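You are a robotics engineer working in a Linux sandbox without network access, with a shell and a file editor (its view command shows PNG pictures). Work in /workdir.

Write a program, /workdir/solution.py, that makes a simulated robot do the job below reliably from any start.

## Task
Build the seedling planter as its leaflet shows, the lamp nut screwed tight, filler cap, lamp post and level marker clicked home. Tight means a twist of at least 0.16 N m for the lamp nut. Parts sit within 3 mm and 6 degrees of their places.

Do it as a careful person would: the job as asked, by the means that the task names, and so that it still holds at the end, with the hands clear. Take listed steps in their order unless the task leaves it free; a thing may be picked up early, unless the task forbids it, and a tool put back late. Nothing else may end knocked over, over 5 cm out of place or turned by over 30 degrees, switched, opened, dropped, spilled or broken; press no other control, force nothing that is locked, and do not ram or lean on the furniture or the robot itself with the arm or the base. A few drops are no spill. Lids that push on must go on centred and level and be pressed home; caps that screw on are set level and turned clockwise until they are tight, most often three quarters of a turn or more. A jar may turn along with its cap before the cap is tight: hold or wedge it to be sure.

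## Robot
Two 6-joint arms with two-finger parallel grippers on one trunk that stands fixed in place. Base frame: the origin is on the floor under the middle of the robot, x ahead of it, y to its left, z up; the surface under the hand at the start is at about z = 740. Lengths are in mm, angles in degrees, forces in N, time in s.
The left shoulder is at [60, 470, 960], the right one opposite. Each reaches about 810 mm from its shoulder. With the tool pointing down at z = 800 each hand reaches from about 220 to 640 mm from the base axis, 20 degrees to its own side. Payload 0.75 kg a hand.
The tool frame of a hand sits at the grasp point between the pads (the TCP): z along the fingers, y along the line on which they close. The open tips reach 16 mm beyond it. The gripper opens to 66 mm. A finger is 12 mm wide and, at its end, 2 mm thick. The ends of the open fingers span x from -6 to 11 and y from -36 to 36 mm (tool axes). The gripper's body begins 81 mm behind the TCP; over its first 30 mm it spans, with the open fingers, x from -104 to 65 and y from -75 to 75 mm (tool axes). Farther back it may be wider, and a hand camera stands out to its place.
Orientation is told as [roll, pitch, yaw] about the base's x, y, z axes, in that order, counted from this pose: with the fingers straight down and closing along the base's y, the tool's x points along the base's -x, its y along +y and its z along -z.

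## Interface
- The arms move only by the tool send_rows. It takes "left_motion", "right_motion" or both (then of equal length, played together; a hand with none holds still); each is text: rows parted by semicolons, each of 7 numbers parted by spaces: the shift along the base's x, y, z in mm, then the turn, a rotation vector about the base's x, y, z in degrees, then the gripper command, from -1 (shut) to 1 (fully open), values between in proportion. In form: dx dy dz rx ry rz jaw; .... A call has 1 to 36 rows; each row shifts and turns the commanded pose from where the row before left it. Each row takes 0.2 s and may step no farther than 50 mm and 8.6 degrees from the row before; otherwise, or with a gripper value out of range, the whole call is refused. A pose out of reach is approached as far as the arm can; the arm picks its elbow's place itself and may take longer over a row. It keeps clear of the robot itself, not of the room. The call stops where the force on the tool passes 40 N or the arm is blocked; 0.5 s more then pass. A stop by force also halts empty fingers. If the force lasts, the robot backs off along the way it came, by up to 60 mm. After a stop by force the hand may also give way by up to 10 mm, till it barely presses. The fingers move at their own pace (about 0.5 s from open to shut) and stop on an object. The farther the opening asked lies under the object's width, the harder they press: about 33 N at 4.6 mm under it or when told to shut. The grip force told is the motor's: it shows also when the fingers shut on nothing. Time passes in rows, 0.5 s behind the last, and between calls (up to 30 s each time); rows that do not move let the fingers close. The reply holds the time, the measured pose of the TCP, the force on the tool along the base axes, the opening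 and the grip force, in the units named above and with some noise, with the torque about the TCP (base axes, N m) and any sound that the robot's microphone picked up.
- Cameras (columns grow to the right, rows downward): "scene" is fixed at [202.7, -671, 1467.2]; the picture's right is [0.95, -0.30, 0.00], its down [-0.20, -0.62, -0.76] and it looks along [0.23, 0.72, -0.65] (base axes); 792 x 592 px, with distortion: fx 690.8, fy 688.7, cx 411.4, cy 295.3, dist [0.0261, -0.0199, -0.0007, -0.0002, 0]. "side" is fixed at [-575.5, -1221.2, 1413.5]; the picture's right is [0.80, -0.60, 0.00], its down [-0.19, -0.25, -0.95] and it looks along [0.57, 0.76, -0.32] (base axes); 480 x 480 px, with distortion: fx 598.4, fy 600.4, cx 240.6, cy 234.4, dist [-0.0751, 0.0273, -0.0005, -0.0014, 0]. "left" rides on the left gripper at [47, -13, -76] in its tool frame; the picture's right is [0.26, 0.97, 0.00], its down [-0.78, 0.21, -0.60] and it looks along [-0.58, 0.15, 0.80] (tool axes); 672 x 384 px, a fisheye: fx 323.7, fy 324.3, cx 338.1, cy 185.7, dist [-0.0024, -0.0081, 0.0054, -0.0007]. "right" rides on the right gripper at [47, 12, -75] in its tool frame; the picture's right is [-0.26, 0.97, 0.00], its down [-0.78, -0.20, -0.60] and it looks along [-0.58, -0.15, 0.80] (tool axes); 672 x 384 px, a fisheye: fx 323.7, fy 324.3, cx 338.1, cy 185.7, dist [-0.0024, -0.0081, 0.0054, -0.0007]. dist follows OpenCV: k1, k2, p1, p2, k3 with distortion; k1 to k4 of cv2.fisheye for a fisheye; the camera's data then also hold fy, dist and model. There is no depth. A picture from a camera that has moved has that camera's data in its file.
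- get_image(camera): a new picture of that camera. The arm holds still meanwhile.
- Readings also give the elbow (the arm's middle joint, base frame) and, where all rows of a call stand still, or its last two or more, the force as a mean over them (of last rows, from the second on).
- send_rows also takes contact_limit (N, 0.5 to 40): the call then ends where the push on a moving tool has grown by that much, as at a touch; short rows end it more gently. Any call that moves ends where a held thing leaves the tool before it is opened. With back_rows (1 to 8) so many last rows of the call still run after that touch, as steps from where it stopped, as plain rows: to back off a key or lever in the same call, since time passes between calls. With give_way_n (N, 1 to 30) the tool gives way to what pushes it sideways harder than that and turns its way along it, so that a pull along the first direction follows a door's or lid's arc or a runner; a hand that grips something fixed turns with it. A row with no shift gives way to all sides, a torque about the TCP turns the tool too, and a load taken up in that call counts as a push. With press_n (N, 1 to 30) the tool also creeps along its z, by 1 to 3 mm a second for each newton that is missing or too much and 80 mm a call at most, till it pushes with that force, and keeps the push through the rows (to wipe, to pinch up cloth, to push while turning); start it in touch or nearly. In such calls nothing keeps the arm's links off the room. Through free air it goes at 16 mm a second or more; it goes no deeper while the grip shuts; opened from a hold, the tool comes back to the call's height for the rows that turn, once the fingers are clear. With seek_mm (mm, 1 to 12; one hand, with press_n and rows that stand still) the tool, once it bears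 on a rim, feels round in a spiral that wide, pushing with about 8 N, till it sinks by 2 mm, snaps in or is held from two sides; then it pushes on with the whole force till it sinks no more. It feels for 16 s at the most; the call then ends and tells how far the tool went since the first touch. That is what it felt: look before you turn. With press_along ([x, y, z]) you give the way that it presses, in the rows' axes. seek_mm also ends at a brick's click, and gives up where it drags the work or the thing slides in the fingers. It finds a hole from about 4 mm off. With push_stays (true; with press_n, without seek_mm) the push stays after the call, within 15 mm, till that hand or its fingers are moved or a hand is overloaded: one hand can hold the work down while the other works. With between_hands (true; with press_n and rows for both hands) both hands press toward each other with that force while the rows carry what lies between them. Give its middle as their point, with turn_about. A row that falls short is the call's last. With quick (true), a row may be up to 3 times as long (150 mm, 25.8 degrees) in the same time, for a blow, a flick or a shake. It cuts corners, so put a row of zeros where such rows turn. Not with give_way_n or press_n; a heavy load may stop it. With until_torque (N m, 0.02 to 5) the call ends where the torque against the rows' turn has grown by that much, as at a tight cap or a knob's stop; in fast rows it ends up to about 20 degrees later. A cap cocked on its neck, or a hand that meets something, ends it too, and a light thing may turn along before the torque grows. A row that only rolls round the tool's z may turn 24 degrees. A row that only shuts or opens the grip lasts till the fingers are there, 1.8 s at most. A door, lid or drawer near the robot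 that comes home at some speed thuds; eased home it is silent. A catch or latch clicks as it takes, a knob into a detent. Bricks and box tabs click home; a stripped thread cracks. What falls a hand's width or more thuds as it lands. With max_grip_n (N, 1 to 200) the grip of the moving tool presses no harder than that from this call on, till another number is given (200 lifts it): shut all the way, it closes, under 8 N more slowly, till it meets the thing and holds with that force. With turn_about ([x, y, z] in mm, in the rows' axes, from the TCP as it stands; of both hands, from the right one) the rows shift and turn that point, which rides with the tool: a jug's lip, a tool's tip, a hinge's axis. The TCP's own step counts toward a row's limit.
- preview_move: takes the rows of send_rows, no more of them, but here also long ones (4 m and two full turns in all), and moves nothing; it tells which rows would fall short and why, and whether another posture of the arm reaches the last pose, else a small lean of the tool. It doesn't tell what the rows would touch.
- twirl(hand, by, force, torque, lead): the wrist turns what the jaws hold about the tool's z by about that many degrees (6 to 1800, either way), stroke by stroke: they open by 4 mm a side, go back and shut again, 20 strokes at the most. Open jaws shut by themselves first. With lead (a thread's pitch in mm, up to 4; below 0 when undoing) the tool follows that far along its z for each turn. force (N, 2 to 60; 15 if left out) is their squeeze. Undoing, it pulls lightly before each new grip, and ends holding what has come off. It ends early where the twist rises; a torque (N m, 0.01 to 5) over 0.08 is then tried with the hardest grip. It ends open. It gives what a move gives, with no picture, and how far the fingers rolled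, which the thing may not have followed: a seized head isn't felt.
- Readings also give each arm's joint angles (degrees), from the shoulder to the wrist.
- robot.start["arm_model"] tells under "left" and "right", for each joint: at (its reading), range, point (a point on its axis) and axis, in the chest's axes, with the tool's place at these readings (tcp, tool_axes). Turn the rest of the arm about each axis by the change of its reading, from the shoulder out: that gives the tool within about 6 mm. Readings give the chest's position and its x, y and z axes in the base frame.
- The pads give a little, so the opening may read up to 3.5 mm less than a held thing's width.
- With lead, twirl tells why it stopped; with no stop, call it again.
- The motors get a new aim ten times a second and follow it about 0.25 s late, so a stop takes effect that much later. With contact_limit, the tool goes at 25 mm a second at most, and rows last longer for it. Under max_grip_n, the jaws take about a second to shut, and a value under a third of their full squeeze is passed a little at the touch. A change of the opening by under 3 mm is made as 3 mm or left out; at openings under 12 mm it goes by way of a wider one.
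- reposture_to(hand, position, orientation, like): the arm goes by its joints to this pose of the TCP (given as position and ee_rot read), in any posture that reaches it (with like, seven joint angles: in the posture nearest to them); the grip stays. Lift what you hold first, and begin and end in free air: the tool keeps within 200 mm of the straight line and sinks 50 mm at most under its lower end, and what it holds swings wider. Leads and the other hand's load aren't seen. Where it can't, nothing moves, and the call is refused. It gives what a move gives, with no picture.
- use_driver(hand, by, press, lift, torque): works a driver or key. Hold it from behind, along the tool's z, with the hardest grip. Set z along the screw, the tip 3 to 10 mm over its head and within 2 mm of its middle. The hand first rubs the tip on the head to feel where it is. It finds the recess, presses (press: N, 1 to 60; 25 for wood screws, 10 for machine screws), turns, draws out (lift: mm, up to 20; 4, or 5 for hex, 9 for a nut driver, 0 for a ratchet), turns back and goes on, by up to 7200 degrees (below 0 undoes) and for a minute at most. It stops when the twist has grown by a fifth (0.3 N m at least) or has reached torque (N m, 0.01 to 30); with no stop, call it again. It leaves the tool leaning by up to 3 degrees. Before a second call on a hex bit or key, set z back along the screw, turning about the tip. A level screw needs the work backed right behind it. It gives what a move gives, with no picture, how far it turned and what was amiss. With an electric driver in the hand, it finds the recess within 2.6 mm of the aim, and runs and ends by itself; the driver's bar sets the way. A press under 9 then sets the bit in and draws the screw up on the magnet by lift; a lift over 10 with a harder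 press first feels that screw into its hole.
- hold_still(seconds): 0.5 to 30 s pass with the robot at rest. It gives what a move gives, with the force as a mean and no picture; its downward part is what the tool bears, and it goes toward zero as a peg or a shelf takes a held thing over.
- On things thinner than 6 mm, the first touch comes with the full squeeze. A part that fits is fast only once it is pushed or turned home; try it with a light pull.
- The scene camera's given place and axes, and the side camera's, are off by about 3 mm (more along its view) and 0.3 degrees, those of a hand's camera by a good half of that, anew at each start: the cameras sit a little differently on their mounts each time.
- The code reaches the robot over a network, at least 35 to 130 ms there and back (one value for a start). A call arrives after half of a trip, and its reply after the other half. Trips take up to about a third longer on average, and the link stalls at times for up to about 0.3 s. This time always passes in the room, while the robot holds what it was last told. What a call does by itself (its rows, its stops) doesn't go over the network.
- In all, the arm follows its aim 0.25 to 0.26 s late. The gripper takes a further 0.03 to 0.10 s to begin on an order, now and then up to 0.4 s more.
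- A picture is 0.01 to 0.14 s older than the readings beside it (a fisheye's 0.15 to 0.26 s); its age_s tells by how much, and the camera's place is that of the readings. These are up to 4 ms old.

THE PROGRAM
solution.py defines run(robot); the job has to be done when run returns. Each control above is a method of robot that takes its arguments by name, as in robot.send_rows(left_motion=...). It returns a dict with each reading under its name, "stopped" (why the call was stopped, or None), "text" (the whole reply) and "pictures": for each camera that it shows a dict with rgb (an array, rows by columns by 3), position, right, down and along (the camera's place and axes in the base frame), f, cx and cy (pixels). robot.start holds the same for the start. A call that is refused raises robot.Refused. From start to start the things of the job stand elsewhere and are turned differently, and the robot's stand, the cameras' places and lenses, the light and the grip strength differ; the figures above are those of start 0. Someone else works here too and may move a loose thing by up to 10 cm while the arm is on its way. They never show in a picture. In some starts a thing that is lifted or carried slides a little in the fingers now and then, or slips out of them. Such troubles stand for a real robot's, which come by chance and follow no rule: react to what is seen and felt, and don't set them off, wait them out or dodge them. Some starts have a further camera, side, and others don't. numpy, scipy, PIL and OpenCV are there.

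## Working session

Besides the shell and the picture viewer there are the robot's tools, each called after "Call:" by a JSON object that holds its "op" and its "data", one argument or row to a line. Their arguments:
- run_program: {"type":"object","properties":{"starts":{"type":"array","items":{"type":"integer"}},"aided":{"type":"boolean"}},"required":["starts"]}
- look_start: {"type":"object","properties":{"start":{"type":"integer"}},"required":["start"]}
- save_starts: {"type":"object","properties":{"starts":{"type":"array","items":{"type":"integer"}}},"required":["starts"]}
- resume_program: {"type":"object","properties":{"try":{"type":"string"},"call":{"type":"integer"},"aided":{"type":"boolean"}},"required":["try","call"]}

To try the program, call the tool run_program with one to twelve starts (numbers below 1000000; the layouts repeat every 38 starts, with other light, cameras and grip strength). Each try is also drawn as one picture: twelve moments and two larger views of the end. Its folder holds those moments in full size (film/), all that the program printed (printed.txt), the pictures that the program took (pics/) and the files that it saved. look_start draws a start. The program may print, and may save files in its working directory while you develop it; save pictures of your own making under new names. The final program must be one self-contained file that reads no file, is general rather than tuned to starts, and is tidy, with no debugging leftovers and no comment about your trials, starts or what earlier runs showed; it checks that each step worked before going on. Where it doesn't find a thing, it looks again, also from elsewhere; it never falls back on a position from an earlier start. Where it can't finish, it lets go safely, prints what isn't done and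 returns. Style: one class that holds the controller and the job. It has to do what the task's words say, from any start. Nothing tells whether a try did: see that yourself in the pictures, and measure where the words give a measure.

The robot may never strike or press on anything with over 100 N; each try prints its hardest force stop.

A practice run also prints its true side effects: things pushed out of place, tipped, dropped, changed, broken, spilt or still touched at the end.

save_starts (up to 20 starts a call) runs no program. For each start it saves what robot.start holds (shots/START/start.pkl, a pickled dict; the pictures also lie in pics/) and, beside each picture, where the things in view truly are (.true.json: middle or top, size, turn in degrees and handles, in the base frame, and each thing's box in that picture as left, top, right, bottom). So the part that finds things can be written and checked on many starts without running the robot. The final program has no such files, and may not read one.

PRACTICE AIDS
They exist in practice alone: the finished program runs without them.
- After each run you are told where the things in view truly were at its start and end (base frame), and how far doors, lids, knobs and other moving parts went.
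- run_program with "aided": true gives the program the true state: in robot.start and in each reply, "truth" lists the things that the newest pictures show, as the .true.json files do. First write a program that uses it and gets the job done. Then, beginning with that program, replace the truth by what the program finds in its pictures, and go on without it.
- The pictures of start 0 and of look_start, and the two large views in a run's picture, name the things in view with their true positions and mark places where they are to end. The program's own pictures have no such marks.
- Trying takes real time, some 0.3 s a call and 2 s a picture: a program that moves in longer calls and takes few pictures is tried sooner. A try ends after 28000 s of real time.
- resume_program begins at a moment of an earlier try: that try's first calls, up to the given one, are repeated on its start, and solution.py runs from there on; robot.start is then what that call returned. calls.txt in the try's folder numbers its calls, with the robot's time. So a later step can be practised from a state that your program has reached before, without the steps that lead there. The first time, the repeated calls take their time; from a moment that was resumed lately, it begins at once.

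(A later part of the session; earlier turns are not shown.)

```bash
cd /workdir && cat src/4_class.py
```

```text
class Trouble(Exception):
    """A step did not work."""


class Builder:
    """The controller and the job."""

    def __init__(self, robot):
        self.robot = robot
        self.x, self.P = np.zeros(0), np.zeros((0, 0))
        self.hands = [self.new_hand(name) for name in MOUNTS]
        self.things = [self.new_thing(name, kind) for name, kind in KINDS.items() for _ in range(kind.count)]
        self.fixtures = list(SURROUNDINGS)
        self.floor, self.snaps, self.workplace, self.jostled = 960, 0, None, False
        self.read(robot.start)
        for hand in self.hands:
            self.reckon_aim(hand)
            hand.looked = hand.q

    def new_hand(self, name):
        """An arm's state. Its errors are: joint offsets, their sag under weight, the base's shift, and a local rest."""
        start = self.robot.start
        points = np.add(start['arm_model'][name]['point'], start['chest position'])
        errors = np.r_[np.array([0.5, 1, 1, 1.5, 3, 2.5]) * DEGREE, np.array([0, 0.06, 0.06, 0.3, 0.3, 0]) * DEGREE,
                       7, 5, 4, LOCAL_ERROR]
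        return Bag(name=name, shoulder=np.r_[points[0, :2], points[1, 2]], slot=self.new_states(errors),
                   mount=MOUNTS[name], tables=[], opening=66.0, held=None, holds=[], out=True, stopped=None, side=np.zeros(6),
                   lag=np.r_[-300 * COMPLIANCE, FRICTION, np.zeros(13)],
                   lag_doubt=np.diag(np.r_[120 * COMPLIANCE, 0.3 * FRICTION, LOCAL_LAG, np.zeros(7)] ** 2))

    def new_thing(self, name, kind):
        """A thing's state. It is at base in its parent's frame; on the table it has no parent, and one of its rests.

        Seen is the score of its fit in the last picture, or 0.
        """
        return Bag(name=name, kind=kind, model=kind.model, slot=self.new_states(np.zeros(6)), parent=None, base=None,
                   rest=STANDING, known=False, lost=False, seen=0, done=False, number=None)

    def all(self, name):
        return [thing for thing in self.things if thing.name == name]

    def the(self, name):
        return self.all(name)[0]

    # ------------------------------------------------------------ driving

    def read(self, reply):
        self.snaps += 'snap' in (reply.get('heard') or '')
        for hand in self.hands:
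            R = Rotation.from_euler('xyz', reply[hand.name + '_ee_rot'], degrees=True).as_matrix() * [-1, 1, -1]
            hand.q = backward(hand.shoulder, frame(reply[hand.name + '_position'], R))
            hand.gap = reply[hand.name + '_finger_gap']
            hand.twist = -R[:, 2] @ reply[hand.name + '_ft_torque']

    def lag_terms(self, hand, q, side):
        """What the joints trail their aims by, term by term: the arm's weight, friction, a local rest, and the load."""
        tool, points, axes = forward(hand.shoulder, q)
        load = COMPLIANCE * torques(points, axes, tool[:3, 3], UP)
        return np.c_[np.diag(weight_on_joints(hand.shoulder, q)), np.diag(side), np.eye(6), load, np.zeros((6, 6))]

    def aim_for(self, hand, q, side):
        return q + self.lag_terms(hand, q, side) @ hand.lag

    def reckon_aim(self, hand):
        """Takes the commanded pose from the readings, as is needed whenever the robot itself has set it."""
        hand.aim = forward(hand.shoulder, self.aim_for(hand, hand.q, np.zeros(6)))[0]
        hand.lag_doubt[19:] = hand.lag_doubt[:, 19:] = 0
        hand.lag_doubt[19:, 19:] = np.diag(np.repeat([7, 0.8 * DEGREE], 3) ** 2)

    def note_load(self, hand, weight):
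        hand.lag[18] = weight
        hand.lag_doubt[18] = hand.lag_doubt[:, 18] = 0
        hand.lag_doubt[18, 18] = (weight / 2) ** 2

    def learn_lag(self, hand, moved, way):
        """Refines the lag's terms, and the commanded pose, by where the moved joints have come to rest."""
        kept = np.ones(25)
        kept[12:18] = math.exp(-way / 0.3 - 0.02)
        hand.lag *= kept
        hand.lag_doubt *= np.outer(kept, kept)
        hand.lag_doubt[6:18, 6:18] += np.diag(np.r_[0.06 * FRICTION, LOCAL_LAG] ** 2) * (1 - kept[12] ** 2)
        tool, points, axes = forward(hand.shoulder, hand.q)
        by_pose = np.linalg.inv(np.c_[np.cross(axes, tool[:3, 3] - points), axes @ tool[:3, :3]].T)[moved]
        H = np.c_[self.lag_terms(hand, hand.q, hand.side)[moved, :19], -by_pose]
        noise = by_pose @ np.diag(np.repeat([0.2, 0.15 * DEGREE], 3) ** 2) @ by_pose.T + np.eye(len(H)) * (0.02 * DEGREE) ** 2
        surprise = (backward(hand.shoulder, hand.aim) - self.aim_for(hand, hand.q, hand.side))[moved]
        spread = H @ hand.lag_doubt @ H.T + noise
        # A joint that rests far from where it should has stuck or met something, and counts for little.
        spread += np.diag(np.maximum(surprise ** 2 - 6 * spread.diagonal(), 0))
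        gain = hand.lag_doubt @ H.T @ np.linalg.inv(spread)
        hand.lag += gain @ surprise
        hand.lag_doubt -= gain @ H @ hand.lag_doubt
        hand.aim = frame(hand.lag[19:22]) @ hand.aim @ frame(R=turn(hand.lag[22:]))
        hand.lag[19:] = 0

    def send(self, hand, aims, row_turn=8.5, **options):
        """Sends the commanded pose through these joint angles. Returns whether all rows ran."""
        rows = []
        for aim in aims:
            goal = forward(hand.shoulder, aim)[0]
            step = np.r_[goal[:3, 3] - hand.aim[:3, 3], hand.aim[:3, :3] @ difference(hand.aim, goal)[3:] / DEGREE]
            n = int(max(norm(step[:3]) / 49, norm(step[3:]) / row_turn)) + 1
            rows += [' '.join('%.4f' % v for v in (*step / n, hand.opening / 33 - 1))] * n
            hand.aim = goal
        for i in range(0, len(rows), 36):
            reply = self.robot.send_rows(**{hand.name + '_motion': ';'.join(rows[i:i + 36])}, **options)
            self.read(reply)
            hand.stopped = reply['stopped']
            whole = not reply['stopped'] and 'out of reach' not in reply['text']
            if not whole:
                self.reckon_aim(hand)
            if hand.held:
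                self.check_hold(hand)
            if not whole:
                return False
        return True

    def check_hold(self, hand):
        """Notes by the fingers' gap that the held thing has slipped out, or has slid down and hangs by its thinner top."""
        thing, top = hand.held, hand.held.model.parts[-1]
        pinched = apply(inverse(thing.base @ nudge(self.x[thing.slot])), PINCH)[2]
        if hand.gap < 2:
            hand.held = None
            self.note_load(hand, 0)
            self.lose(thing)
            raise Trouble('the %s slipped out' % thing.name)
        if hand.gap < top.hi[0] - top.lo[0] and pinched < top.lo[2]:
            slide = frame((pinched - (top.lo[2] + top.hi[2]) / 2) * UP)
            self.put(thing, hand, thing.base @ nudge(self.x[thing.slot]) @ slide, [3, 0.3, 3, 0.5, 1.5, 0.5])
            hand.holds = []

    def drive(self, hand, path, free=True):
        """Moves along a path of joint angles, a row each, with each joint's aim ahead of it by its lag."""
        start, at, aims = hand.q, hand.q, []
        for q in path:
            moves = abs(q - at) > 0.025 * DEGREE
            side = np.where(moves, np.sign(q - at), hand.side)
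            if not aims and (side != hand.side).any():
                aims.append(self.aim_for(hand, at, side))
            hand.side, at = side, np.where(moves, q, at)
            aims.append(self.aim_for(hand, at, side))
        whole = self.send(hand, aims + aims[-1:])
        if free and (hand.stopped or norm(difference(*(forward(hand.shoulder, q)[0] for q in (hand.q, at)))[:3]) > 35):
            raise Trouble('the %s hand was held up' % hand.name)
        if whole and free and (at != start).any():
            self.learn_lag(hand, at != start, norm(at - start))
        return whole

    def glide(self, hand, goal, step=12.0, free=True):
        """Moves the tool straight to a true pose, step mm a row, and slower at the end."""
        start = self.pose(hand)
        way = difference(start, goal)
        n = int(max(norm(way[:3]), 150 * norm(way[3:])) / step) + 1
        shares = np.r_[np.arange(1, n) / n, 1 - 0.3 / n, 1] if n > 1 else [1]
        return self.drive(hand, [self.joints(hand, start @ nudge(way * share)) for share in shares], free)

    def settle(self, hand, goal, point, tolerance):
        """Brings the tool to a true pose until its point is within tolerance, sideways, of where it should be."""
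        for _ in range(4):
            here = self.pose(hand)
            miss = apply(goal, point) - apply(here, point)
            if norm(miss * [1, 1, 0.3]) < tolerance and norm(difference(here, goal)[3:]) < (0.3 + tolerance) * DEGREE:
                break
            self.glide(hand, goal)

    def roll(self, hand, angle, **options):
        """Rolls the tool to that angle of its last joint; the other joints are aimed at the middle of their friction."""
        if hand.side[:5].any():
            hand.side = np.zeros(6)
            self.send(hand, [self.aim_for(hand, hand.q, hand.side)])
        aim = backward(hand.shoulder, hand.aim)
        aims = np.linspace(aim, np.r_[aim[:5], angle], int(abs(angle - aim[5]) / (20 * DEGREE)) + 2)
        self.send(hand, [*aims[1:], aims[-1]], 24, **options)

    def grip(self, hand, opening, squeeze=200):
        hand.opening = opening
        self.send(hand, [backward(hand.shoulder, hand.aim)] * 3, max_grip_n=squeeze)

    # ------------------------------------------------------------ where things are

    def new_states(self, spreads):
        n = len(self.x)
        self.x, self.P = np.r_[self.x, 0 * spreads], block_diag(self.P, np.diag(spreads ** 2))
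        return slice(n, len(self.x))

    def locate(self, node):
        """The true pose of a hand or thing, and how the filter's states nudge it in the base frame."""
        if node is None:
            return np.eye(4), np.zeros((6, len(self.x)))
        x = self.x[node.slot]
        if hasattr(node, 'shoulder'):
            sag = weight_on_joints(node.shoulder, node.q)
            T, points, axes = forward(self.shoulder(node), node.q + x[:6] + sag * x[6:12])
            T, twists = T @ nudge(x[15:]), np.c_[np.cross(points, axes), axes].T
            J = np.zeros((6, len(self.x)))
            J[:, node.slot] = np.c_[twists, twists * sag, np.eye(6, 3), adjoint(T)]
        else:
            T, J = self.locate(node.parent)
            T = T @ node.base @ nudge(x)
            J[:, node.slot] += adjoint(T)
        return T, J

    def pose(self, node):
        return self.locate(node)[0]

    def shoulder(self, hand):
        """Where an arm's shoulder truly is."""
        return hand.shoulder + self.x[hand.slot][12:15]

    def joints(self, hand, tool):
        """The readings at which the tool truly has this pose."""
        x = self.x[hand.slot]
        q = backward(self.shoulder(hand), tool @ inverse(nudge(x[15:]))) - x[:6]
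        return q - weight_on_joints(hand.shoulder, q) * x[6:12]

    def put(self, thing, parent, base, spreads, rest=STANDING):
        """Notes that a thing is at base in its parent's frame, to within spreads (mm, degrees)."""
        thing.parent, thing.base, thing.rest, thing.known = parent, base, rest, True
        thing.model = thing.kind.standing if parent is None and rest is STANDING else thing.kind.model
        self.x[thing.slot] = self.P[thing.slot] = self.P[:, thing.slot] = 0
        self.loosen(thing, spreads)

    def ground(self, thing, pose):
        """How high above the table a lost thing would rest at a place: there it may be in the trough or on the deck."""
        trough, deck = self.the('trough'), self.the('deck')
        if not thing.lost or thing.model.size > 100 or (abs(difference(self.pose(trough), pose)[:2]) > (145, 60)).any():
            return 0
        return 66.5 if deck.done else 6

    def put_on_table(self, thing, pose, rest, shift, yaw, leaning=False):
        """Notes that a thing rests below pose, to within a shift and a yaw. Above the table it may always be leaning."""
        place = pose @ inverse(rest)
        level, turns = self.ground(thing, place), thing.kind.fold < 24 or lean_of(rest) > 1
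        self.put(thing, None, upright(*place[:2, 3], TABLE + level, yaw_of(place)) @ rest,
                 [shift, shift, *((4, 8, 8) if level or leaning else (0.3, 0.1, 0.1)), yaw * turns], rest)

    def lose(self, thing):
        """Notes that a thing has gone from where it was put, and may have fallen over."""
        thing.lost = True
        self.put_on_table(thing, self.pose(thing), thing.kind.parked, 20, 0)
        thing.known = False

    def loosen(self, thing, spreads):
        """Adds doubt to a thing's pose: in its upright axes, but for a held thing in the tool's, about the pinch."""
        about = inverse(thing.base) @ frame(PINCH) if hasattr(thing.parent, 'shoulder') else inverse(thing.rest)
        A = adjoint(about) * np.array(spreads) * [1, 1, 1, DEGREE, DEGREE, DEGREE]
        self.P[thing.slot, thing.slot] += A @ A.T

    def relative(self, hand, thing):
        """A thing's pose in a hand camera's frame, and how the filter's states nudge it."""
        (tool, by_hand), (T, by_thing) = self.locate(hand), self.locate(thing)
        return inverse(tool @ hand.mount) @ T, adjoint(inverse(T)) @ (by_thing - by_hand)

    def absorb(self, hand, thing, found):
        """Updates the filter with a fit."""
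        centred = adjoint(frame(thing.model.middle))
        floor = centred @ np.diag(FIT_ERROR ** 2) @ centred.T
        prior = self.x
        for _ in range(3):
            pose, J = self.relative(hand, thing)
            gain = self.P @ J.T @ np.linalg.inv(np.eye(6) + found.weights @ (J @ self.P @ J.T + floor))
            self.x = prior + gain @ (found.pull + found.weights @ (difference(pose, found.pose) + J @ (self.x - prior)))
        self.P = self.P - gain @ found.weights @ J @ self.P
        self.P = (self.P + self.P.T) / 2
        thing.seen = found.score

    # ------------------------------------------------------------ looking

    def photograph(self, hand):
        data = self.robot.get_image(camera=hand.name)['pictures'][hand.name]
        pic = picture(data, hand.mount, hand.gap)
        usual = np.median(hand.tables, 0) if hand.tables else np.array([4.8, -0.32, 0.03])
        table = table_colour(pic, usual, 0.05 if hand.tables else 0.22)
        if table is not None:
            hand.tables.append(table)
            usual = np.r_[table[0], np.median(hand.tables, 0)[1:]]
        develop(pic, usual)
        return pic

    def match(self, pic, hand, thing):
        """Fits a thing's model to a picture, from where the filter expects it."""
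        pose, J = self.relative(hand, thing)
        middle = apply(pose, thing.model.middle)
        if norm(middle) > 520 + thing.model.size or middle[2] < -thing.model.size:
            return None
        others = []
        for other in self.things:
            if other.known and other is not thing:
                place = self.relative(hand, other)[0]
                there = apply(place, other.model.middle)
                if norm(unit(there) - unit(middle)) < other.model.size / norm(there) + thing.model.size / norm(middle):
                    others.append((other.model, place))
        return fit(pic, thing.model, pose, J @ self.P @ J.T, others)

    def refit(self, pic, hand, thing, spreads, swings=(0,)):
        """Fits a thing where it should be, or else wherever within spreads it is plainly seen to have slid or swung to."""
        base, best = thing.base, (self.match(pic, hand, thing), thing.base, self.P.copy())
        score, hits = (best[0].score, best[0].support * best[0].count) if best[0] else (0, 0)
        self.loosen(thing, spreads)
        for swing in swings:
            if score > thing.kind.sure + (-0.1 if swing else 0.15):
                break
            thing.base = swung(base, swing)
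            found = self.match(pic, hand, thing)
            if found:
                if (found.score > max(0.9 * thing.kind.sure, score + 0.15) and found.contrast > 0.3 * thing.kind.sure
                        and found.support * found.count > max(15, 1.15 * hits)):
                    best = found, thing.base, self.P
                score, hits = max(score, found.score), max(hits, found.support * found.count)
        found, thing.base, self.P = best
        if found and found.score > 0.15 + 0.3 * thing.kind.sure:
            self.absorb(hand, thing, found)

    def follow_held(self, pic, hand, thing):
        """A held thing is where it was in an earlier picture that shows it at the same pixels; else it is fitted anew."""
        now = grain(pic)
        for before, base in hand.holds:
            if unmoved(before, now):
                self.put(thing, hand, base, [0.3, 0.2, 0.4, 0.3, 0.5, 0.3])
                thing.seen = 1
                return
        self.loosen(thing, [1, 0.2, 1.5, 0.4, 1.5, 0.4])
        if thing.name == 'post':
            self.follow_swing(pic, hand, thing)
        self.refit(pic, hand, thing, [4, 0.5, 5, 1, 8, 1], (0, 20, -20, 40, -40))
        if thing.seen and thing.name != 'post':
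            shown = silhouette(pic, thing.model, self.relative(hand, thing)[0]) & pic.free
            hand.holds.append((now * shown[..., None], thing.base @ nudge(self.x[thing.slot])))

    def follow_swing(self, pic, hand, thing):
        """A degree counts at a long thing's foot, so of many small swings the one is taken that fits most of its edges."""
        base, hits = thing.base, {}
        for swing in np.arange(-9, 9.1, 1.5):
            thing.base = swung(base, swing)
            found = self.match(pic, hand, thing)
            hits[swing] = (found.hits if found and found.hits > 0.45 * len(found.edges.P) else 0) - abs(swing)
        thing.base = swung(base, max(hits, key=hits.get))

    def follow_lying(self, pic, hand, thing, wanted):
        """Fits a thing on the table; one that ought to show well and doesn't is no longer known."""
        self.loosen(thing, [0.3, 0.3, 0.02, 0.01, 0.01, 0.1])
        found = self.match(pic, hand, thing)
        if found is None:
            return
        plain_view = found.share > 0.8 and not wanted
        if found.score > (thing.kind.sure - 0.15 if plain_view else 0.25 + 0.35 * thing.kind.sure):
            self.absorb(hand, thing, found)
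        elif found.score < 0.5 * thing.kind.sure and found.share > 0.5 and norm(found.pose[:3, 3]) < 380:
            thing.known = False

    def look(self, hand, *wanted):
        """Takes a picture, follows the wanted things and those on the table, and seeks the missing ones.

        Returns whether all wanted things were seen.
        """
        pic = self.photograph(hand)
        local = slice(hand.slot.stop - 6, hand.slot.stop)
        kept = math.exp(-norm(hand.q - hand.looked) / 0.5 - 0.02)
        hand.looked = hand.q
        self.x[local] *= kept
        self.P[local] *= kept
        self.P[:, local] *= kept
        self.P[local, local] += np.diag(LOCAL_ERROR ** 2) * (1 - kept ** 2)
        for thing in self.things:
            thing.seen = 0
        for thing in wanted:
            if thing is hand.held:
                self.follow_held(pic, hand, thing)
            elif thing.parent:
                self.refit(pic, hand, thing, [3, 3, 5, 6, 6, 3 * (thing.kind.fold < 24)])
            elif thing.known:
                self.follow_lying(pic, hand, thing, True)
        for thing in self.things:
            if thing.known and not thing.parent and all(thing is not other for other in wanted):
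                self.follow_lying(pic, hand, thing, False)
        for thing in self.things:
            if not thing.known:
                self.discover(pic, hand, thing)
        return all(thing.seen for thing in wanted)

    def discover(self, pic, hand, thing):
        """Seeks a thing among the pixels that no known thing explains; one that was lost, in and on the trough too."""
        places = []
        for level in {0, self.ground(thing, self.pose(self.the('trough'))) if thing.lost else 0}:
            unknown = pic.free.copy()
            for other in self.things:
                if other.known and not (level and other.name in ('trough', 'deck')):
                    unknown &= ~silhouette(pic, other.model, self.relative(hand, other)[0])
            for rest in [STANDING, *thing.kind.rests * thing.lost]:
                fold = 1 if lean_of(rest) > 1 else thing.kind.fold
                model = thing.kind.standing if rest is STANDING else thing.kind.model
                yaws = [0] if fold == 24 else np.arange(0, 360 / fold, 22.5 if model.size < 60 else 6 if thing.lost else 12)
                rests = [upright(0, 0, TABLE + level, yaw) @ rest for yaw in yaws]
                places += [(guess, rest) for guess in guesses(pic, self.pose(hand) @ hand.mount, model, rests, unknown)
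                           if self.ground(thing, guess @ inverse(rest)) == level]
        self.try_places(pic, hand, thing, places)

    def try_places(self, pic, hand, thing, places, share=0.6):
        """Fits a thing from each of these (pose, rest) on the table, and takes the best sure fit that shows that share of it.

        An outline may fit in several ways, such as end for end; a way that meets far more edges rules out the others.
        """
        last, fits = (thing.base, thing.rest, thing.model), []
        for (pose, rest), leaning in itertools.product(places, range(1 + thing.lost)):
            self.put_on_table(thing, pose, rest, 8, 8, leaning)
            found = self.match(pic, hand, thing)
            if found and found.score > 0.8 * thing.kind.sure:
                found.score -= 0.1 * leaning
                found.middle, found.start = apply(found.pose, thing.model.middle), (pose, rest, 20, 15, leaning)
                fits.append(found)
        thing.known, (thing.base, thing.rest, thing.model) = False, last
        for found in sorted(fits, key=lambda found: -found.score):
            rival = max(other.hits for other in fits if norm(other.middle - found.middle) < thing.model.size / 2)
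            if found.score > thing.kind.sure and found.share > share and found.count > 20 and found.hits > 0.75 * rival:
                self.put_on_table(thing, *found.start)
                return self.absorb(hand, thing, found)
```

```bash
cd /workdir && cat src/5_plan.py
```

```text
    # ------------------------------------------------------------ planning

    def obstacles(self, *but):
        """All that stands about, but for these things."""
        return self.fixtures + [obstacle(t.model, self.pose(t)) for t in self.things
                                if t.base is not None and all(t is not b for b in but)]

    def clearance(self, balls, obstacles):
        """The least distance from these balls (base frame) to the obstacles, up to 30 mm."""
        P, radius, least = balls[:, :3], balls[:, 3], 30.0
        for model, to_model, middle in obstacles:
            near = norm(P - middle) - radius < model.size + least
            if near.any():
                least = min(least, (distance(model.solids, apply(to_model, P[near])) - radius[near]).min())
        return least

    def room(self, hand, tool, balls, obstacles):
        """How clear of the table and the obstacles the forearm and these balls (tool's frame) are."""
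        points = forward(hand.shoulder, backward(hand.shoulder, tool))[1]
        balls = np.vstack([np.c_[apply(tool, balls[:, :3]), balls[:, 3]],
                           np.c_[np.linspace(points[2], points[3], 7), np.full(7, 45)]])
        return min(self.clearance(balls, obstacles), (balls[:, 2] - balls[:, 3]).min() - TABLE)

    def strain(self, hand, *tools):
        """A cost for how near to its limits the arm is at these poses of the tool."""
        worst = 0
        for tool in tools:
            q = backward(self.shoulder(hand), tool) - self.x[hand.slot][:6]
            if (q < LIMITS[0]).any() or (q > LIMITS[1]).any():
                return np.inf
            q = q / DEGREE
            excess = np.array([(q[1] - 58) / 10, (-42 - q[2]) / 18, abs(q[3]) / 70, (32 - q[4]) / 15, (q[4] - 102) / 5,
                               (abs(q[5]) - 150) / 20]).clip(0)
            worst = max(worst, excess @ excess)
        return worst

    def grip_room(self, hand, tool, width, picking, obstacles):
        """How clear the hand is where it picks up or lets go a thing of that width, and on its way from there."""
        opening = min(width + (PICK_SPARE if picking else PLACE_SPARE), 66)
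        balls = hand_balls(opening)
        balls[:, 3] -= 6 * (balls[:, 2] > 0)
        least = self.room(hand, tool, balls, obstacles)
        if least >= 1:
            wide = hand_balls(66 if picking else opening)
            least = min(least, self.room(hand, backed(tool, HOVER / 2), balls, obstacles),
                        *(self.room(hand, lifted(backed(tool, HOVER), rise), wide, obstacles) for rise in (0, 45, 90)))
        return least

    def plan(self, thing, start, goal, how, ignored=None):
        """The best way to carry a thing from start to goal: its cost, the hand, the grasp and the thing's spin at the goal."""
        obstacles, turns, options = self.obstacles(thing, ignored), np.arange(0, 360, 360 // thing.kind.fold), []
        lifts = lifting(thing, start)
        for hand, (rank, (point, yaws, width)), tilt in itertools.product(self.hands, enumerate(thing.kind.grips), how.tilts):
            picks, places = {}, {}
            for yaw in yaws:
                tool, *later = (pose @ grasp(point, yaw, tilt, how.pinch) for pose in [start] + lifts)
                picks[yaw] = self.strain(hand, tool, backed(tool, HOVER), *later) + awkwardness(tool) / 3
            for yaw in np.unique(np.add.outer(yaws, turns) % 360):
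                tool = goal @ grasp(point, yaw, tilt, how.pinch)
                places[yaw] = self.strain(hand, tool, lifted(tool, how.entry + STAGE)) + awkwardness(tool)
            for yaw, spin in itertools.product(yaws, turns):
                cost = picks[yaw] + places[(yaw + spin) % 360] + rank
                if cost < np.inf:
                    options.append((cost + abs(wrap(yaw_of(goal) + spin - yaw_of(start))) / 600,
                                    hand, point, width, tilt, yaw, spin))
        best, rooms = Bag(cost=np.inf), {}
        for cost, hand, point, width, tilt, yaw, spin in sorted(options, key=lambda option: option[0]):
            if cost > best.cost:
                break
            for picking, pose, angle in ((True, start, yaw), (False, lifted(goal, thing.kind.drop), (yaw + spin) % 360)):
                key = picking, hand.name, point, width, tilt, angle
                if key not in rooms:
                    rooms[key] = self.grip_room(hand, pose @ grasp(point, angle, tilt, how.pinch), width, picking, obstacles)
                cost += np.inf if rooms[key] < 1 else (max(8 - rooms[key], 0) / 4) ** 2
            if cost < best.cost:
                best = Bag(cost=cost, hand=hand, grasp=grasp(point, yaw, tilt, how.pinch), spin=upright(0, 0, 0, spin),
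                           width=width)
        return best

    def easiest_shift(self, thing, ignored=None):
        """The least that it costs to lift a thing and set it down again, and by which of the shifts."""
        for how in SHIFTS:
            cost = self.plan(thing, self.pose(thing), self.pose(thing), how, ignored).cost
            if cost < np.inf:
                break
        return cost, how

    def free_seats(self, thing, rest, yaws, kept_clear=()):
        """Poses on the table, well apart from each other and from all else, for a thing to be set down at; the near first."""
        start, obstacles, given = self.pose(thing), self.obstacles(thing) + list(kept_clear), []
        for spot in sorted(PARKING_SPOTS, key=lambda spot: norm(spot - start[:2, 3]) + spot[0]):
            if all(norm(spot - other) > 45 for other in given):
                for seat in (upright(*spot, yaw=yaw) @ rest for yaw in yaws):
                    if self.clearance(points_of(thing.model, seat, 10), obstacles) >= 30:
                        given.append(spot)
                        yield seat

    def raised(self, hand, tool, height):
        """The tool's pose lifted to at least that height, and drawn in as far as the arm's reach asks."""
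        tool = lifted(tool, max(height - tool[2, 3], 0))
        inward = unit((hand.shoulder - tool[:3, 3]) * [1, 1, 0])
        for _ in range(40 * (height > 0)):
            q = backward(self.shoulder(hand), tool) / DEGREE
            if q[2] > -58 and q[4] < 118:
                break
            tool = frame(6 * inward) @ tool
        return tool

    def travel(self, hand, goal):
        """Takes the tool to a true pose, no higher than is needed to pass over what stands between."""
        for other in self.hands:
            if other is not hand and other.out:
                self.rest(other)
        hand.out = True
        start, obstacles, shoulder = self.pose(hand), self.obstacles(hand.held), self.shoulder(hand)
        balls = hand_balls(max(hand.opening, hand.gap))
        if hand.held:
            balls = np.vstack([balls, points_of(hand.held.model, inverse(start) @ self.pose(hand.held))])
        ends = [(tool[:3, 3], self.room(hand, tool, balls, obstacles)) for tool in (start, goal)]

        def lack(q):
            """By how much the hand has too little room; right above the ends it needs hardly more than it has there."""
            tool = forward(shoulder, q)[0]
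            need = min(22, *(room - 1 + norm((tool[:3, 3] - end) * [0.5, 0.5, 0.1]) for end, room in ends))
            return max(need - self.room(hand, tool, balls, obstacles), 0)

        best, heights = Bag(cost=np.inf, lack=np.inf), [0, *np.arange(min(start[2, 3], goal[2, 3]) + 25, 1130, 25)]
        for pair in [*zip(heights, heights), *itertools.permutations(heights[::2], 2)]:
            over = [self.raised(hand, tool, height) for tool, height in zip((start, goal), pair)]
            cost = (over[0][2, 3] + over[1][2, 3]) / 100
            if cost > best.cost or pair[0] != pair[1] and best.lack < 6:
                continue
            up, down = ([backward(shoulder, tool) for tool in straight(*leg)] for leg in ((start, over[0]), (over[1], goal)))
            across = np.linspace(up[-1], down[0], int(abs(down[0] - up[-1]) @ [35, 35, 25, 10, 12, 8]) + 2)
            path = np.vstack([up, across, down])
            beyond = abs(path - path.clip(*LIMITS))
            if (beyond < beyond[[0, -1]].max(0) + OVERRUN).all():
                lacks = [max(map(lack, leg)) for leg in (up, across, down)]
                if cost + sum(lacks) < best.cost:
                    best = Bag(cost=cost + sum(lacks), lack=max(lacks), path=path)
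        if best.lack > 15:
            raise Trouble('no free way for the %s hand' % hand.name)
        errors = np.linspace(hand.q - best.path[0], self.joints(hand, goal) - best.path[-1], len(best.path))
        self.drive(hand, paced(hand.shoulder, best.path + errors))

    def rest(self, hand):
        """Takes a hand out of the other's way."""
        others_out = [other.out for other in self.hands]
        for other in self.hands:
            other.out = False
        self.travel(hand, frame(hand.shoulder * [1, 0.9, 0] + [230, 0, 990]) @ pointing(0, 0))
        for other, out in zip(self.hands, others_out):
            other.out = out and other is not hand

    def view(self, hand, point, distance=300, avoid=()):
        """Takes a hand to where its camera sees a point well, from another side than the directions in avoid."""
        obstacles, balls, here, options = self.obstacles(hand.held), hand_balls(66), hand.q, []
        for yaw, tilt, far in itertools.product(range(-180, 180, 20), (-15, 0, 15, 30), (1, 1.2, 1.45)):
            tool = pointing(yaw, tilt)
            sight = tool[:3, :3] @ unit(np.array([-0.42 if hand.held is None else -0.25, 0, 1]))
            tool[:3, 3] = point - far * distance * sight - tool[:3, :3] @ hand.mount[:3, 3]
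            cost = self.strain(hand, tool)
            if cost < np.inf:
                cost += 4 * (far - 1) + norm(backward(hand.shoulder, tool) - here) / 2 + (tilt / 40) ** 2
                options.append((cost + sum(4 * math.exp(-(norm(sight - s) / 0.35) ** 2) for s in avoid), tool, sight))
        for _, tool, sight in sorted(options, key=lambda option: option[0]):
            if self.room(hand, tool, balls, obstacles) > 25 + 40 * bool(hand.held) and tool[2, 3] > self.floor:
                self.travel(hand, tool)
                return sight
        return None
```

```bash
cd /workdir && cat src/6_job.py
```

```text
    # ------------------------------------------------------------ handling

    def find(self, thing, first=None):
        """Looks for a thing where it last was, and then all over the table; once work has begun it may have been knocked over."""
        sights = []
        last = [] if thing.base is None else [(self.pose(thing)[:2, 3], far) for far in (250, 300, 330)]
        kin = [self.pose(t)[:2, 3] for t in self.all(thing.name) if t.base is not None] or [WORKPLACES[0][:2, 3]]
        for spot, far in last + [(spot, 280) for spot in SEARCH_SPOTS[norm(SEARCH_SPOTS - np.mean(kin, 0)).argsort()]]:
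            hand = min(self.hands, key=lambda h: norm(h.shoulder[:2] - spot) - 80 * h.out)
            hand, first = first or hand, None
            hand.opening = 66
            sights.append(self.view(hand, np.r_[spot, TABLE + 20], far, [s for s in sights[-2:] if s is not None]))
            if sights[-1] is not None and self.look(hand, thing):
                return
            thing.lost = self.workplace is not None
        raise Trouble('the %s is not to be found' % thing.name)

    def pick(self, thing, way):
        """Grips a thing by a planned way, aiming anew from just above it."""
        hand, planned, rest = way.hand, self.pose(thing), thing.rest
        hand.opening = 66
        self.travel(hand, backed(planned @ way.grasp, HOVER))
        for _ in range(3):
            if not self.look(hand, thing):
                self.lose(thing)
                raise Trouble('the %s is not where it was' % thing.name)
            shift = difference(planned, self.pose(thing))
            if norm(shift[:3]) > 20 or norm(shift[3:]) > 15 * DEGREE or thing.rest is not rest:
                raise Trouble('the %s has been moved' % thing.name)
            above = backed(self.pose(thing) @ way.grasp, HOVER)
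            if norm(difference(self.pose(hand), above)[:2]) < 6:
                break
            self.glide(hand, above)
        tool = self.pose(thing) @ way.grasp
        hand.opening = min(way.width + PICK_SPARE, 66)
        self.glide(hand, backed(tool, 22))
        self.glide(hand, backed(tool, 3), 8)
        self.settle(hand, tool, PINCH, 0.9)
        base = inverse(self.pose(hand)) @ self.pose(thing)
        self.grip(hand, 0, thing.kind.squeeze)
        if abs(hand.gap - way.width + 1.5) > 4:
            self.let_go(hand, way.width + PICK_SPARE)
            self.lose(thing)
            raise Trouble('the %s was missed' % thing.name)
        base[1, 3] -= apply(base @ way.grasp, PINCH)[1]
        self.put(thing, hand, base, [1, 0.5, 1, 0.8, 1, 1.2])
        hand.held, hand.holds = thing, []

    def take(self, thing, way):
        """Grips a thing, lifts it clear, and sees how it sits in the fingers."""
        hand = way.hand
        self.pick(thing, way)
        self.note_load(hand, thing.model.size / 200)
        for tool in [pose @ inverse(thing.base) for pose in lifting(thing, self.pose(thing))]:
            self.glide(hand, tool, free=False)
        self.look(hand, thing)

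    def let_go(self, hand, opening):
        """Opens the fingers and draws them back."""
        hand.held = None
        self.note_load(hand, 0)
        self.grip(hand, min(opening, 66))
        self.glide(hand, backed(self.pose(hand), 45), 14, free=False)

    def tool_for(self, hand, parent, seat, rise):
        """The tool's pose that holds its thing at a seat in the parent's frame, but higher by rise."""
        held = hand.held
        return self.pose(parent) @ lifted(seat, rise) @ inverse(held.base @ nudge(self.x[held.slot]))

    def miss(self, thing, parent, seat):
        """Where a thing is from its seat."""
        return difference(self.pose(parent) @ seat, self.pose(thing))

    def set_down(self, hand, seat):
        """Sets the held thing down at a free seat on the table."""
        thing = hand.held
        self.travel(hand, self.tool_for(hand, None, seat, 20))
        self.look(hand, thing)
        self.glide(hand, self.tool_for(hand, None, seat, -1.5), 7, free=False)
        self.put_on_table(thing, self.pose(thing), thing.kind.parked, 2, 3)
        self.let_go(hand, hand.gap + PICK_SPARE)

    def park(self, thing, kept_clear, onward=None):
        """Moves a thing to a free seat, if need be one from which it is easily taken to its onward fitting."""
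        start = self.pose(thing)
        least, how = self.easiest_shift(thing)
        yaws = yaw_of(start) + np.arange(0, 360 // thing.kind.fold, 45 if thing.model.size > 60 else 360)
        for seat in itertools.islice(self.free_seats(thing, thing.kind.parked, yaws, kept_clear), 60 * (least < np.inf)):
            if onward is None or self.plan(thing, seat, self.goal(onward), onward).cost < EASY:
                way = self.plan(thing, start, seat, how)
                if way.cost < least + 3:
                    self.take(thing, way)
                    self.set_down(way.hand, seat @ way.spin)
                    return True
        return False

    def free_hand(self, hand):
        """Sets down what a hand holds."""
        thing = hand.held
        if thing.name == 'trough':
            self.put_on_table(thing, self.pose(thing), STANDING, 8, 5)
            return self.let_go(hand, 30)
        obstacles, as_held = self.obstacles(thing), frame(R=self.pose(thing)[:3, :3])
        for rest in (thing.kind.parked, lifted(as_held, -apply(as_held, thing.model.P)[:, 2].min())):
            options = []
            for seat in itertools.islice(self.free_seats(thing, rest, range(0, 360, 30)), 300):
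                tool = self.tool_for(hand, None, seat, 0)
                options.append((self.strain(hand, tool, lifted(tool, 40)) + awkwardness(tool) + len(options) / 200, tool, seat))
            for cost, tool, seat in sorted(options, key=lambda option: option[0]):
                if cost < np.inf and self.grip_room(hand, tool, hand.gap, True, obstacles) > 2:
                    return self.set_down(hand, seat)
        raise Trouble('no place to set the %s down' % thing.name)

    # ------------------------------------------------------------ the trough

    def survey(self):
        """Finds the cameras' mounts and the parts."""
        for hand in self.hands:
            hand.mount = fit_mount(self.photograph(hand), hand.mount, hand.gap)
            self.look(hand)
        for hand, spots in zip(self.hands[::-1], SURVEY[::-1]):
            for spot in spots:
                if self.view(hand, np.r_[spot, TABLE + 20]) is not None:
                    self.look(hand)

    def find_all(self):
        """Seeks the parts not yet seen, and the leaflet, which stands behind the trough and is to be kept clear of."""
        for thing in self.things:
            if not thing.known:
                self.find(thing)
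        leaflet, behind = self.new_thing('leaflet', LEAFLET), self.pose(self.the('trough'))[:3, 3] + [160, 0, 0]
        hand, sights = self.hands[0], []
        while len(sights) < 3 and not leaflet.known:
            sights.append(self.view(hand, behind - [130, 0, 0], 300, [s for s in sights if s is not None]))
            self.try_places(self.photograph(hand), hand, leaflet,
                            [(frame(behind + [x, y, 0]) @ LEAFLET_SLOPE, LEAFLET_SLOPE)
                             for x in (-15, 15) for y in range(-90, 91, 30)], 0.4)
        self.fixtures.append(obstacle(leaflet.model, self.pose(leaflet) if leaflet.known else frame(behind) @ LEAFLET_SLOPE))
        self.fixtures.append(obstacle(shape(HOLDER), self.pose(self.the('post'))))
        self.floor, self.workplace = 0, max(WORKPLACES, key=lambda pose: min(self.trough_room(pose), 20))

    def trough_room(self, pose):
        """How clear of the large parts the trough would be at a pose."""
        P = self.the('trough').model.P
        P = apply(pose, P[P[:, 2] > 55][::3] * [1, 1, 0.2])
        return self.clearance(np.c_[P, 0 * P[:, 0]], self.obstacles(*[t for t in self.things if t.name not in ('deck', 'head')]))

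    def trough_route(self, start, point, target):
        """The roomiest way to tow a point of the trough to a target."""
        first, last = apply(start, point)[:2], target[:2]
        share, routes = np.linspace(0, 1, int(norm(last - first) / 12) + 3)[1:, None], []
        for bow in (0, -0.06, 0.06, -0.12, 0.12, -0.18, 0.18):
            aside = 4 * bow * share * (1 - share) * (last - first)[::-1] * [-1, 1]
            route = towed(start, point, first + share * (last - first) + aside)
            routes.append((sum(min(self.trough_room(T) - 14, 0) for T in route) - abs(bow), route))
        return max(routes, key=lambda entry: entry[0])[1]

    def clear_way(self, route):
        """Sets aside the small parts that the trough would meet on a route, and the nut if the post would stand by it."""
        for thing in self.things:
            corridor = [obstacle(self.the('trough').model, T) for T in route]
            if thing.name == 'nut':
                corridor.append(obstacle(ELBOW_ROOM, route[-1] @ upright(*SOCKET, 0)))
            foot = np.r_[self.pose(thing)[:2, 3], TABLE + 3, thing.model.hi[0]]
            if thing.model.size < 60 and not thing.parent and self.clearance(foot[None], corridor) < 18:
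                if not thing.known:
                    self.find(thing)
                    raise Trouble('the %s has been moved' % thing.name)
                self.park(thing, corridor)

    def tow(self, grip, route):
        """Pinches the trough's wall and draws it along a route; the wrist follows its swing. Returns whether a hand could."""
        trough, best, (point, yaws, width) = self.the('trough'), Bag(cost=np.inf), grip
        obstacles = self.obstacles(trough)
        for hand, yaw, tilt in itertools.product(self.hands, yaws, TILTS[:7]):
            held = grasp(point, yaw, tilt)
            tools = [backed(route[0] @ held, HOVER)] + [T @ held for T in route[::4] + route[-1:]]
            cost = self.strain(hand, *tools) + (tilt / 25) ** 2
            if cost < best.cost and min(self.room(hand, tool, hand_balls(25), obstacles) for tool in tools) > 8:
                best = Bag(cost=cost, hand=hand, grasp=held, width=width)
        if best.cost == np.inf:
            return False
        hand = best.hand
        self.pick(trough, best)
        tools = [self.tool_for(hand, None, T, 0) for T in route]
        self.drive(hand, paced(hand.shoulder, np.array([self.joints(hand, tool) for tool in tools]), 25), free=False)
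        blocked = hand.stopped
        if not blocked:
            self.drive(hand, [2 * self.joints(hand, tools[-1]) - hand.q], free=False)
        self.put_on_table(trough, self.pose(trough), STANDING, 8, 5)
        self.let_go(hand, 30)
        self.find(trough, hand)
        if blocked:
            raise Trouble('the trough is held up')
        return True

    def fetch_trough(self, tolerance=12):
        """Tows the trough, end by end, to where both arms reach all of it; from too far off, by its side at first."""
        trough = self.the('trough')
        *ends, side = trough.kind.grips
        for _ in range(7):
            if not trough.known:
                self.find(trough)
            start = self.pose(trough)
            tows = []
            for grip in ends:
                here, target = tows[-1][1][-1] if tows else start, apply(self.workplace, grip[0])
                if norm(apply(here, grip[0]) - target) > tolerance:
                    tows.append((grip, self.trough_route(here, grip[0], target)))
            if not tows:
                return
            self.clear_way([start] + [T for _, route in tows for T in route])
            if not self.tow(*tows[0]):
                nearer = apply(start, side[0]) + 80 * unit(self.workplace[:3, 3] - start[:3, 3])
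                route = self.trough_route(start, side[0], nearer)
                self.clear_way(route)
                if not self.tow(side, route):
                    raise Trouble('no way to tow the trough')

    # ------------------------------------------------------------ fitting parts

    def goal(self, how):
        return self.pose(self.the(how.parent)) @ how.seat

    def guides(self, parent):
        """A parent, and the large parts that are fitted to it and so show where it is."""
        return [parent] + [t for t in self.things if t.parent is parent and t.done and t.model.size > 100]

    def aim_held(self, hand, parent):
        """Looks at the held thing, which may have slid in the fingers, and at what it is to go into."""
        self.look(hand, hand.held, *self.guides(parent))
        if not any(guide.seen for guide in self.guides(parent)):
            raise Trouble('the %s is not seen' % parent.name)

    def bear(self, hand, stages):
        """Moves the held thing through stages of (true pose, force at its foot, rows); the joints' give makes the force."""
        held, path, q = hand.held, [], hand.q
        in_tool = held.base @ nudge(self.x[held.slot])
        for pose, force, rows in stages:
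            goal = self.joints(hand, pose @ inverse(in_tool))
            tool, points, axes = forward(hand.shoulder, goal)
            goal = goal + COMPLIANCE * torques(points, axes, (tool @ in_tool)[:3, 3], force)
            path += list(np.linspace(q, goal, rows + 1)[1:])
            q = goal
        return self.drive(hand, path, free=False)

    def lead_in(self, hand, parent, seat, how, attempt):
        """Starts the held thing in its seat. If it is to lean, one side dips in first and feels its way to the wall.

        Each attempt takes another side; a thing that goes in level is then aimed a little toward that side.
        """
        thing, foot = hand.held, hand.held.model.lo[2] * UP
        balls, obstacles = hand_balls(hand.gap), self.obstacles(thing)
        slack = -np.sign(how.reach) * how.slack if how.lean else 1.3 * (attempt > 0)

        def leaning(side, shift, rise, share=1.0):
            tipped = frame(shift * side + rise * UP + foot, turn(share * how.lean * np.cross(UP, side))) @ frame(-foot)
            return seat @ frame(how.entry * UP) @ tipped

        def cost(side):
            tool = self.tool_for(hand, parent, leaning(side, slack, 0), 0)
            return self.strain(hand, tool) + max(6 - self.room(hand, tool, balls, obstacles), 0)

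        sides = sorted(((cost(side), side) for side in np.c_[unit(QUADRANTS), np.zeros(4)]), key=lambda entry: entry[0])
        if sides[0][0] > 14:
            raise Trouble('the %s sits badly in the fingers' % thing.name)
        sides = [side for rating, side in sides if rating < sides[0][0] + 4]
        side = sides[attempt % len(sides)]
        above = self.tool_for(hand, parent, leaning(side, slack, abs(how.reach) * how.lean + 4), 0)
        self.glide(hand, above, 8)
        self.settle(hand, above, apply(inverse(self.pose(hand)) @ self.pose(thing), foot), 0.9)
        place = self.pose(parent)
        toward = np.sign(how.reach) * (place @ seat)[:3, :3] @ side
        stages = [(leaning(side, slack, 0), -2 * UP, 3), (leaning(side, 0, 0), 3 * toward - 2 * UP, 4),
                  (leaning(side, 0, -2, 0.6), 2 * toward - 2 * UP, 2), (leaning(side, 0, -4, 0), -2 * UP, 3)]
        if not how.lean:
            stages = [(leaning(side, slack, -5), -1.5 * UP, 4)]
        self.bear(hand, [(place @ pose, force, rows) for pose, force, rows in stages])

    def push(self, hand, force):
        """Presses the held thing straight down, harder and harder up to about that force, until it snaps in."""
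        pose = self.pose(hand.held)
        for share in np.linspace(0.2, 1, 6):
            if self.snaps or not self.bear(hand, [(pose, -share * force * UP, 1)]):
                break
        self.bear(hand, [(self.pose(hand.held), 0 * UP, 1)])

    def insert(self, hand, parent, seat, how):
        """Lowers the held thing into its seat and clicks it home; where it lands on the rim, it is lifted and aimed anew."""
        thing = hand.held
        self.snaps = 0
        for attempt in range(5):
            self.travel(hand, self.tool_for(hand, parent, seat, how.entry + STAGE))
            self.aim_held(hand, parent)
            self.lead_in(hand, parent, seat, how, attempt)
            self.look(hand, thing, *self.guides(parent))
            miss = self.miss(thing, parent, seat)
            if not self.snaps and (miss[2] > how.entry - 2 or norm(miss[3:5]) > 6 * DEGREE):
                continue
            if not self.snaps:
                goal, down = self.pose(parent) @ lifted(seat, thing.kind.drop), -1.5 * UP * (not thing.kind.drop)
                shakes = [*np.c_[QUADRANTS[[0, 1, 3, 2]], -np.ones(4)] * how.shake, 0] if how.shake else []
                self.bear(hand, [(goal, down, 4)] + [(goal, down + shake, 2) for shake in shakes])
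            if how.force:
                self.push(hand, how.force)
            if self.snaps if how.force else self.miss(thing, parent, seat)[2] < thing.kind.drop + max(how.entry / 2.5, 7):
                return
        raise Trouble('the %s does not go in' % thing.name)

    def check_seat(self, hand, thing, how):
        """Sees that a thing sits in its seat; if in doubt, from another side too."""
        parent, sights = thing.parent, [self.pose(hand)[:3, 2]]
        for again in (True, False):
            self.look(hand, thing, *self.guides(parent))
            miss = self.miss(thing, parent, how.seat)
            if self.snaps if how.force else thing.seen > 0.62 and norm(miss[:3]) < 3 and norm(miss[3:5]) < how.play:
                return
            if again:
                hand.opening = 66
                self.view(hand, apply(self.pose(thing), thing.model.middle), 170, sights)
        if not thing.seen:
            self.lose(thing)
        raise Trouble('the %s does not sit in its place' % thing.name)

    def make_handy(self, thing, how):
        """Brings a thing nearer, or else sets aside the neighbour that keeps the hand from it. Returns whether either went."""
        if self.park(thing, [], how):
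            return True
        start = self.pose(thing)
        around = [obstacle(ELBOW_ROOM, upright(*start[:2, 3]))]
        loose = [t for t in self.things if t is not thing and not t.parent and t.name != 'trough']
        for other in sorted(loose, key=lambda t: norm(self.pose(t)[:3, 3] - start[:3, 3]))[:3]:
            if self.easiest_shift(thing, other)[0] < np.inf:
                if not other.known:
                    self.find(other)
                    return True
                if self.park(other, around, FITTINGS['post'][0] if other.name == 'post' else None):
                    return True
        return False

    def choose(self, name, how):
        """The loose part of that name that is best taken to its seat next, and the way to do it."""
        for moves in range(4):
            loose, options = [t for t in self.all(name) if not t.done], []
            for thing in [self.the('trough')] + loose:
                if not thing.known:
                    self.find(thing)
            loose.sort(key=lambda t: min(norm(h.shoulder - self.pose(t)[:3, 3]) for h in self.hands))
            for thing in [t for t in loose if t.parent] or loose:
                options.append((thing, self.plan(thing, self.pose(thing), self.goal(how), how)))
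                if options[-1][1].cost < EASY:
                    return options[-1]
            thing, way = min(options, key=lambda option: option[1].cost)
            if moves == 3 or way.cost < EASY + 3 * moves or not self.make_handy(thing, how):
                break
        if way.cost == np.inf:
            raise Trouble('no way to carry the %s' % name)
        return thing, way

    def confirm(self, name, number):
        """Sees that a part which may have been jostled is still in its seat; an empty seat is filled anew."""
        thing = next((t for t in self.all(name) if t.done and t.number == number), None)
        if thing is None:
            self.fit_in(name, number)
        elif self.jostled:
            hand, thing.done = max(self.hands, key=lambda hand: hand.out), False
            hand.opening = 66
            self.view(hand, apply(self.pose(thing), thing.model.middle), 190)
            self.check_seat(hand, thing, FITTINGS[name][number])
            thing.done, self.jostled = True, False

    def fit_in(self, name, number):
        """Takes a part from where it is to the seat of that number."""
        how = FITTINGS[name][number]
        if name in BENEATH:
            self.confirm(BENEATH[name], number)
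        if not self.the('deck').parent:
            self.fetch_trough(35)
        thing, way = self.choose(name, how)
        hand, parent = way.hand, self.the(how.parent)
        self.take(thing, way)
        self.jostled = True
        try:
            self.insert(hand, parent, how.seat @ way.spin, how)
        except Trouble:
            # A part that slips out right above its seat may well have dropped into it.
            if hand.held or norm(self.miss(thing, parent, how.seat)[:2]) > 12:
                raise
        self.put(thing, parent, how.seat, [0.8, 0.8, 0.8, 1.2, 1.2, 1.2 * (thing.kind.fold < 24)])
        self.let_go(hand, way.width + PLACE_SPARE)
        self.check_seat(hand, thing, how)
        thing.done, thing.number, self.jostled = True, number, False

    def wind(self, hand):
        """Turns the gripped nut clockwise through one stroke, and in small steps once it resists. Returns whether it is tight."""
        twists = [0, 0]
        while hand.q[5] < STROKE - 12 * DEGREE and len(twists) < 40:
            if max(twists[-2:]) < 0.12:
                self.roll(hand, STROKE - 8 * DEGREE, until_torque=0.08)
            self.roll(hand, hand.q[5] + 8 * DEGREE)
            twists.append(hand.twist)
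            if np.mean(twists[-2:]) > TIGHT:
                return True
        return False

    def tighten(self):
        """Screws the lamp nut down, stroke by stroke, until it is tight on the lamp head."""
        nut, head = self.the('nut'), self.the('head')

        def centred(hand):
            tool = frame(apply(self.pose(nut), 20.5 * UP), self.pose(nut.parent)[:3, :3]) @ pointing(0, 0)
            return tool @ frame(R=turn((0, 0, hand.q[5] - self.joints(hand, tool)[5])))

        hand = min(self.hands, key=lambda hand: self.strain(hand, centred(hand)))
        hand.opening = 46
        self.travel(hand, backed(centred(hand), 25))
        for _ in range(14):
            self.roll(hand, -STROKE)
            self.put(nut, nut.parent, frame(self.miss(nut, nut.parent, STANDING)[2] * UP), [0.4, 0.4, 1.5, 0.5, 0.5, 0])
            if not self.look(hand, nut, head) and not nut.seen:
                raise Trouble('the nut is not seen on the post')
            self.settle(hand, centred(hand), PINCH, 0.8)
            self.grip(hand, 0)
            tight = hand.gap > 24 and self.wind(hand) and hand.gap > 24
            self.grip(hand, 46)
            if tight:
                self.let_go(hand, 46)
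                self.loosen(head, [0.3, 0.3, 0.3, 2, 2, 2])
                self.loosen(nut, [0, 0, 1.5, 0, 0, 0])
                self.look(hand, nut, head)
                if self.miss(nut, head, frame(head.model.hi[2] * UP))[2] > 3:
                    raise Trouble('the nut binds above the lamp head')
                return
        raise Trouble('the nut does not get tight')

    # ------------------------------------------------------------ the job

    def insist(self, step, *arguments):
        """Does a step; after a trouble the hands are freed, and it is tried again."""
        for tries_left in range(5, -1, -1):
            try:
                for hand in self.hands:
                    if hand.held:
                        self.free_hand(hand)
                return step(*arguments)
            except Trouble as trouble:
                print('Trouble: %s.' % trouble)
                if not tries_left:
                    raise

    def withdraw(self):
        """Lets go of all, and takes the hands clear."""
        for hand in sorted(self.hands, key=lambda hand: not hand.out):
            try:
                self.insist(self.rest, hand)
            except Trouble:
                print('The %s hand could not be taken clear.' % hand.name)

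    def build(self):
        steps = [('look over the table', self.survey), ('find the parts', self.find_all), ('fetch the trough', self.fetch_trough),
                 *[('fit the ' + name, self.fit_in, name, number) for name in FITTINGS for number in range(KINDS[name].count)],
                 ('tighten the nut', self.tighten)]
        try:
            while steps:
                self.insist(*steps[0][1:])
                del steps[0]
            print('The planter is built.')
        except Trouble:
            print('Not done: %s.' % ', '.join(step[0] for step in steps))
        self.withdraw()


def run(robot):
    Builder(robot).build()
```

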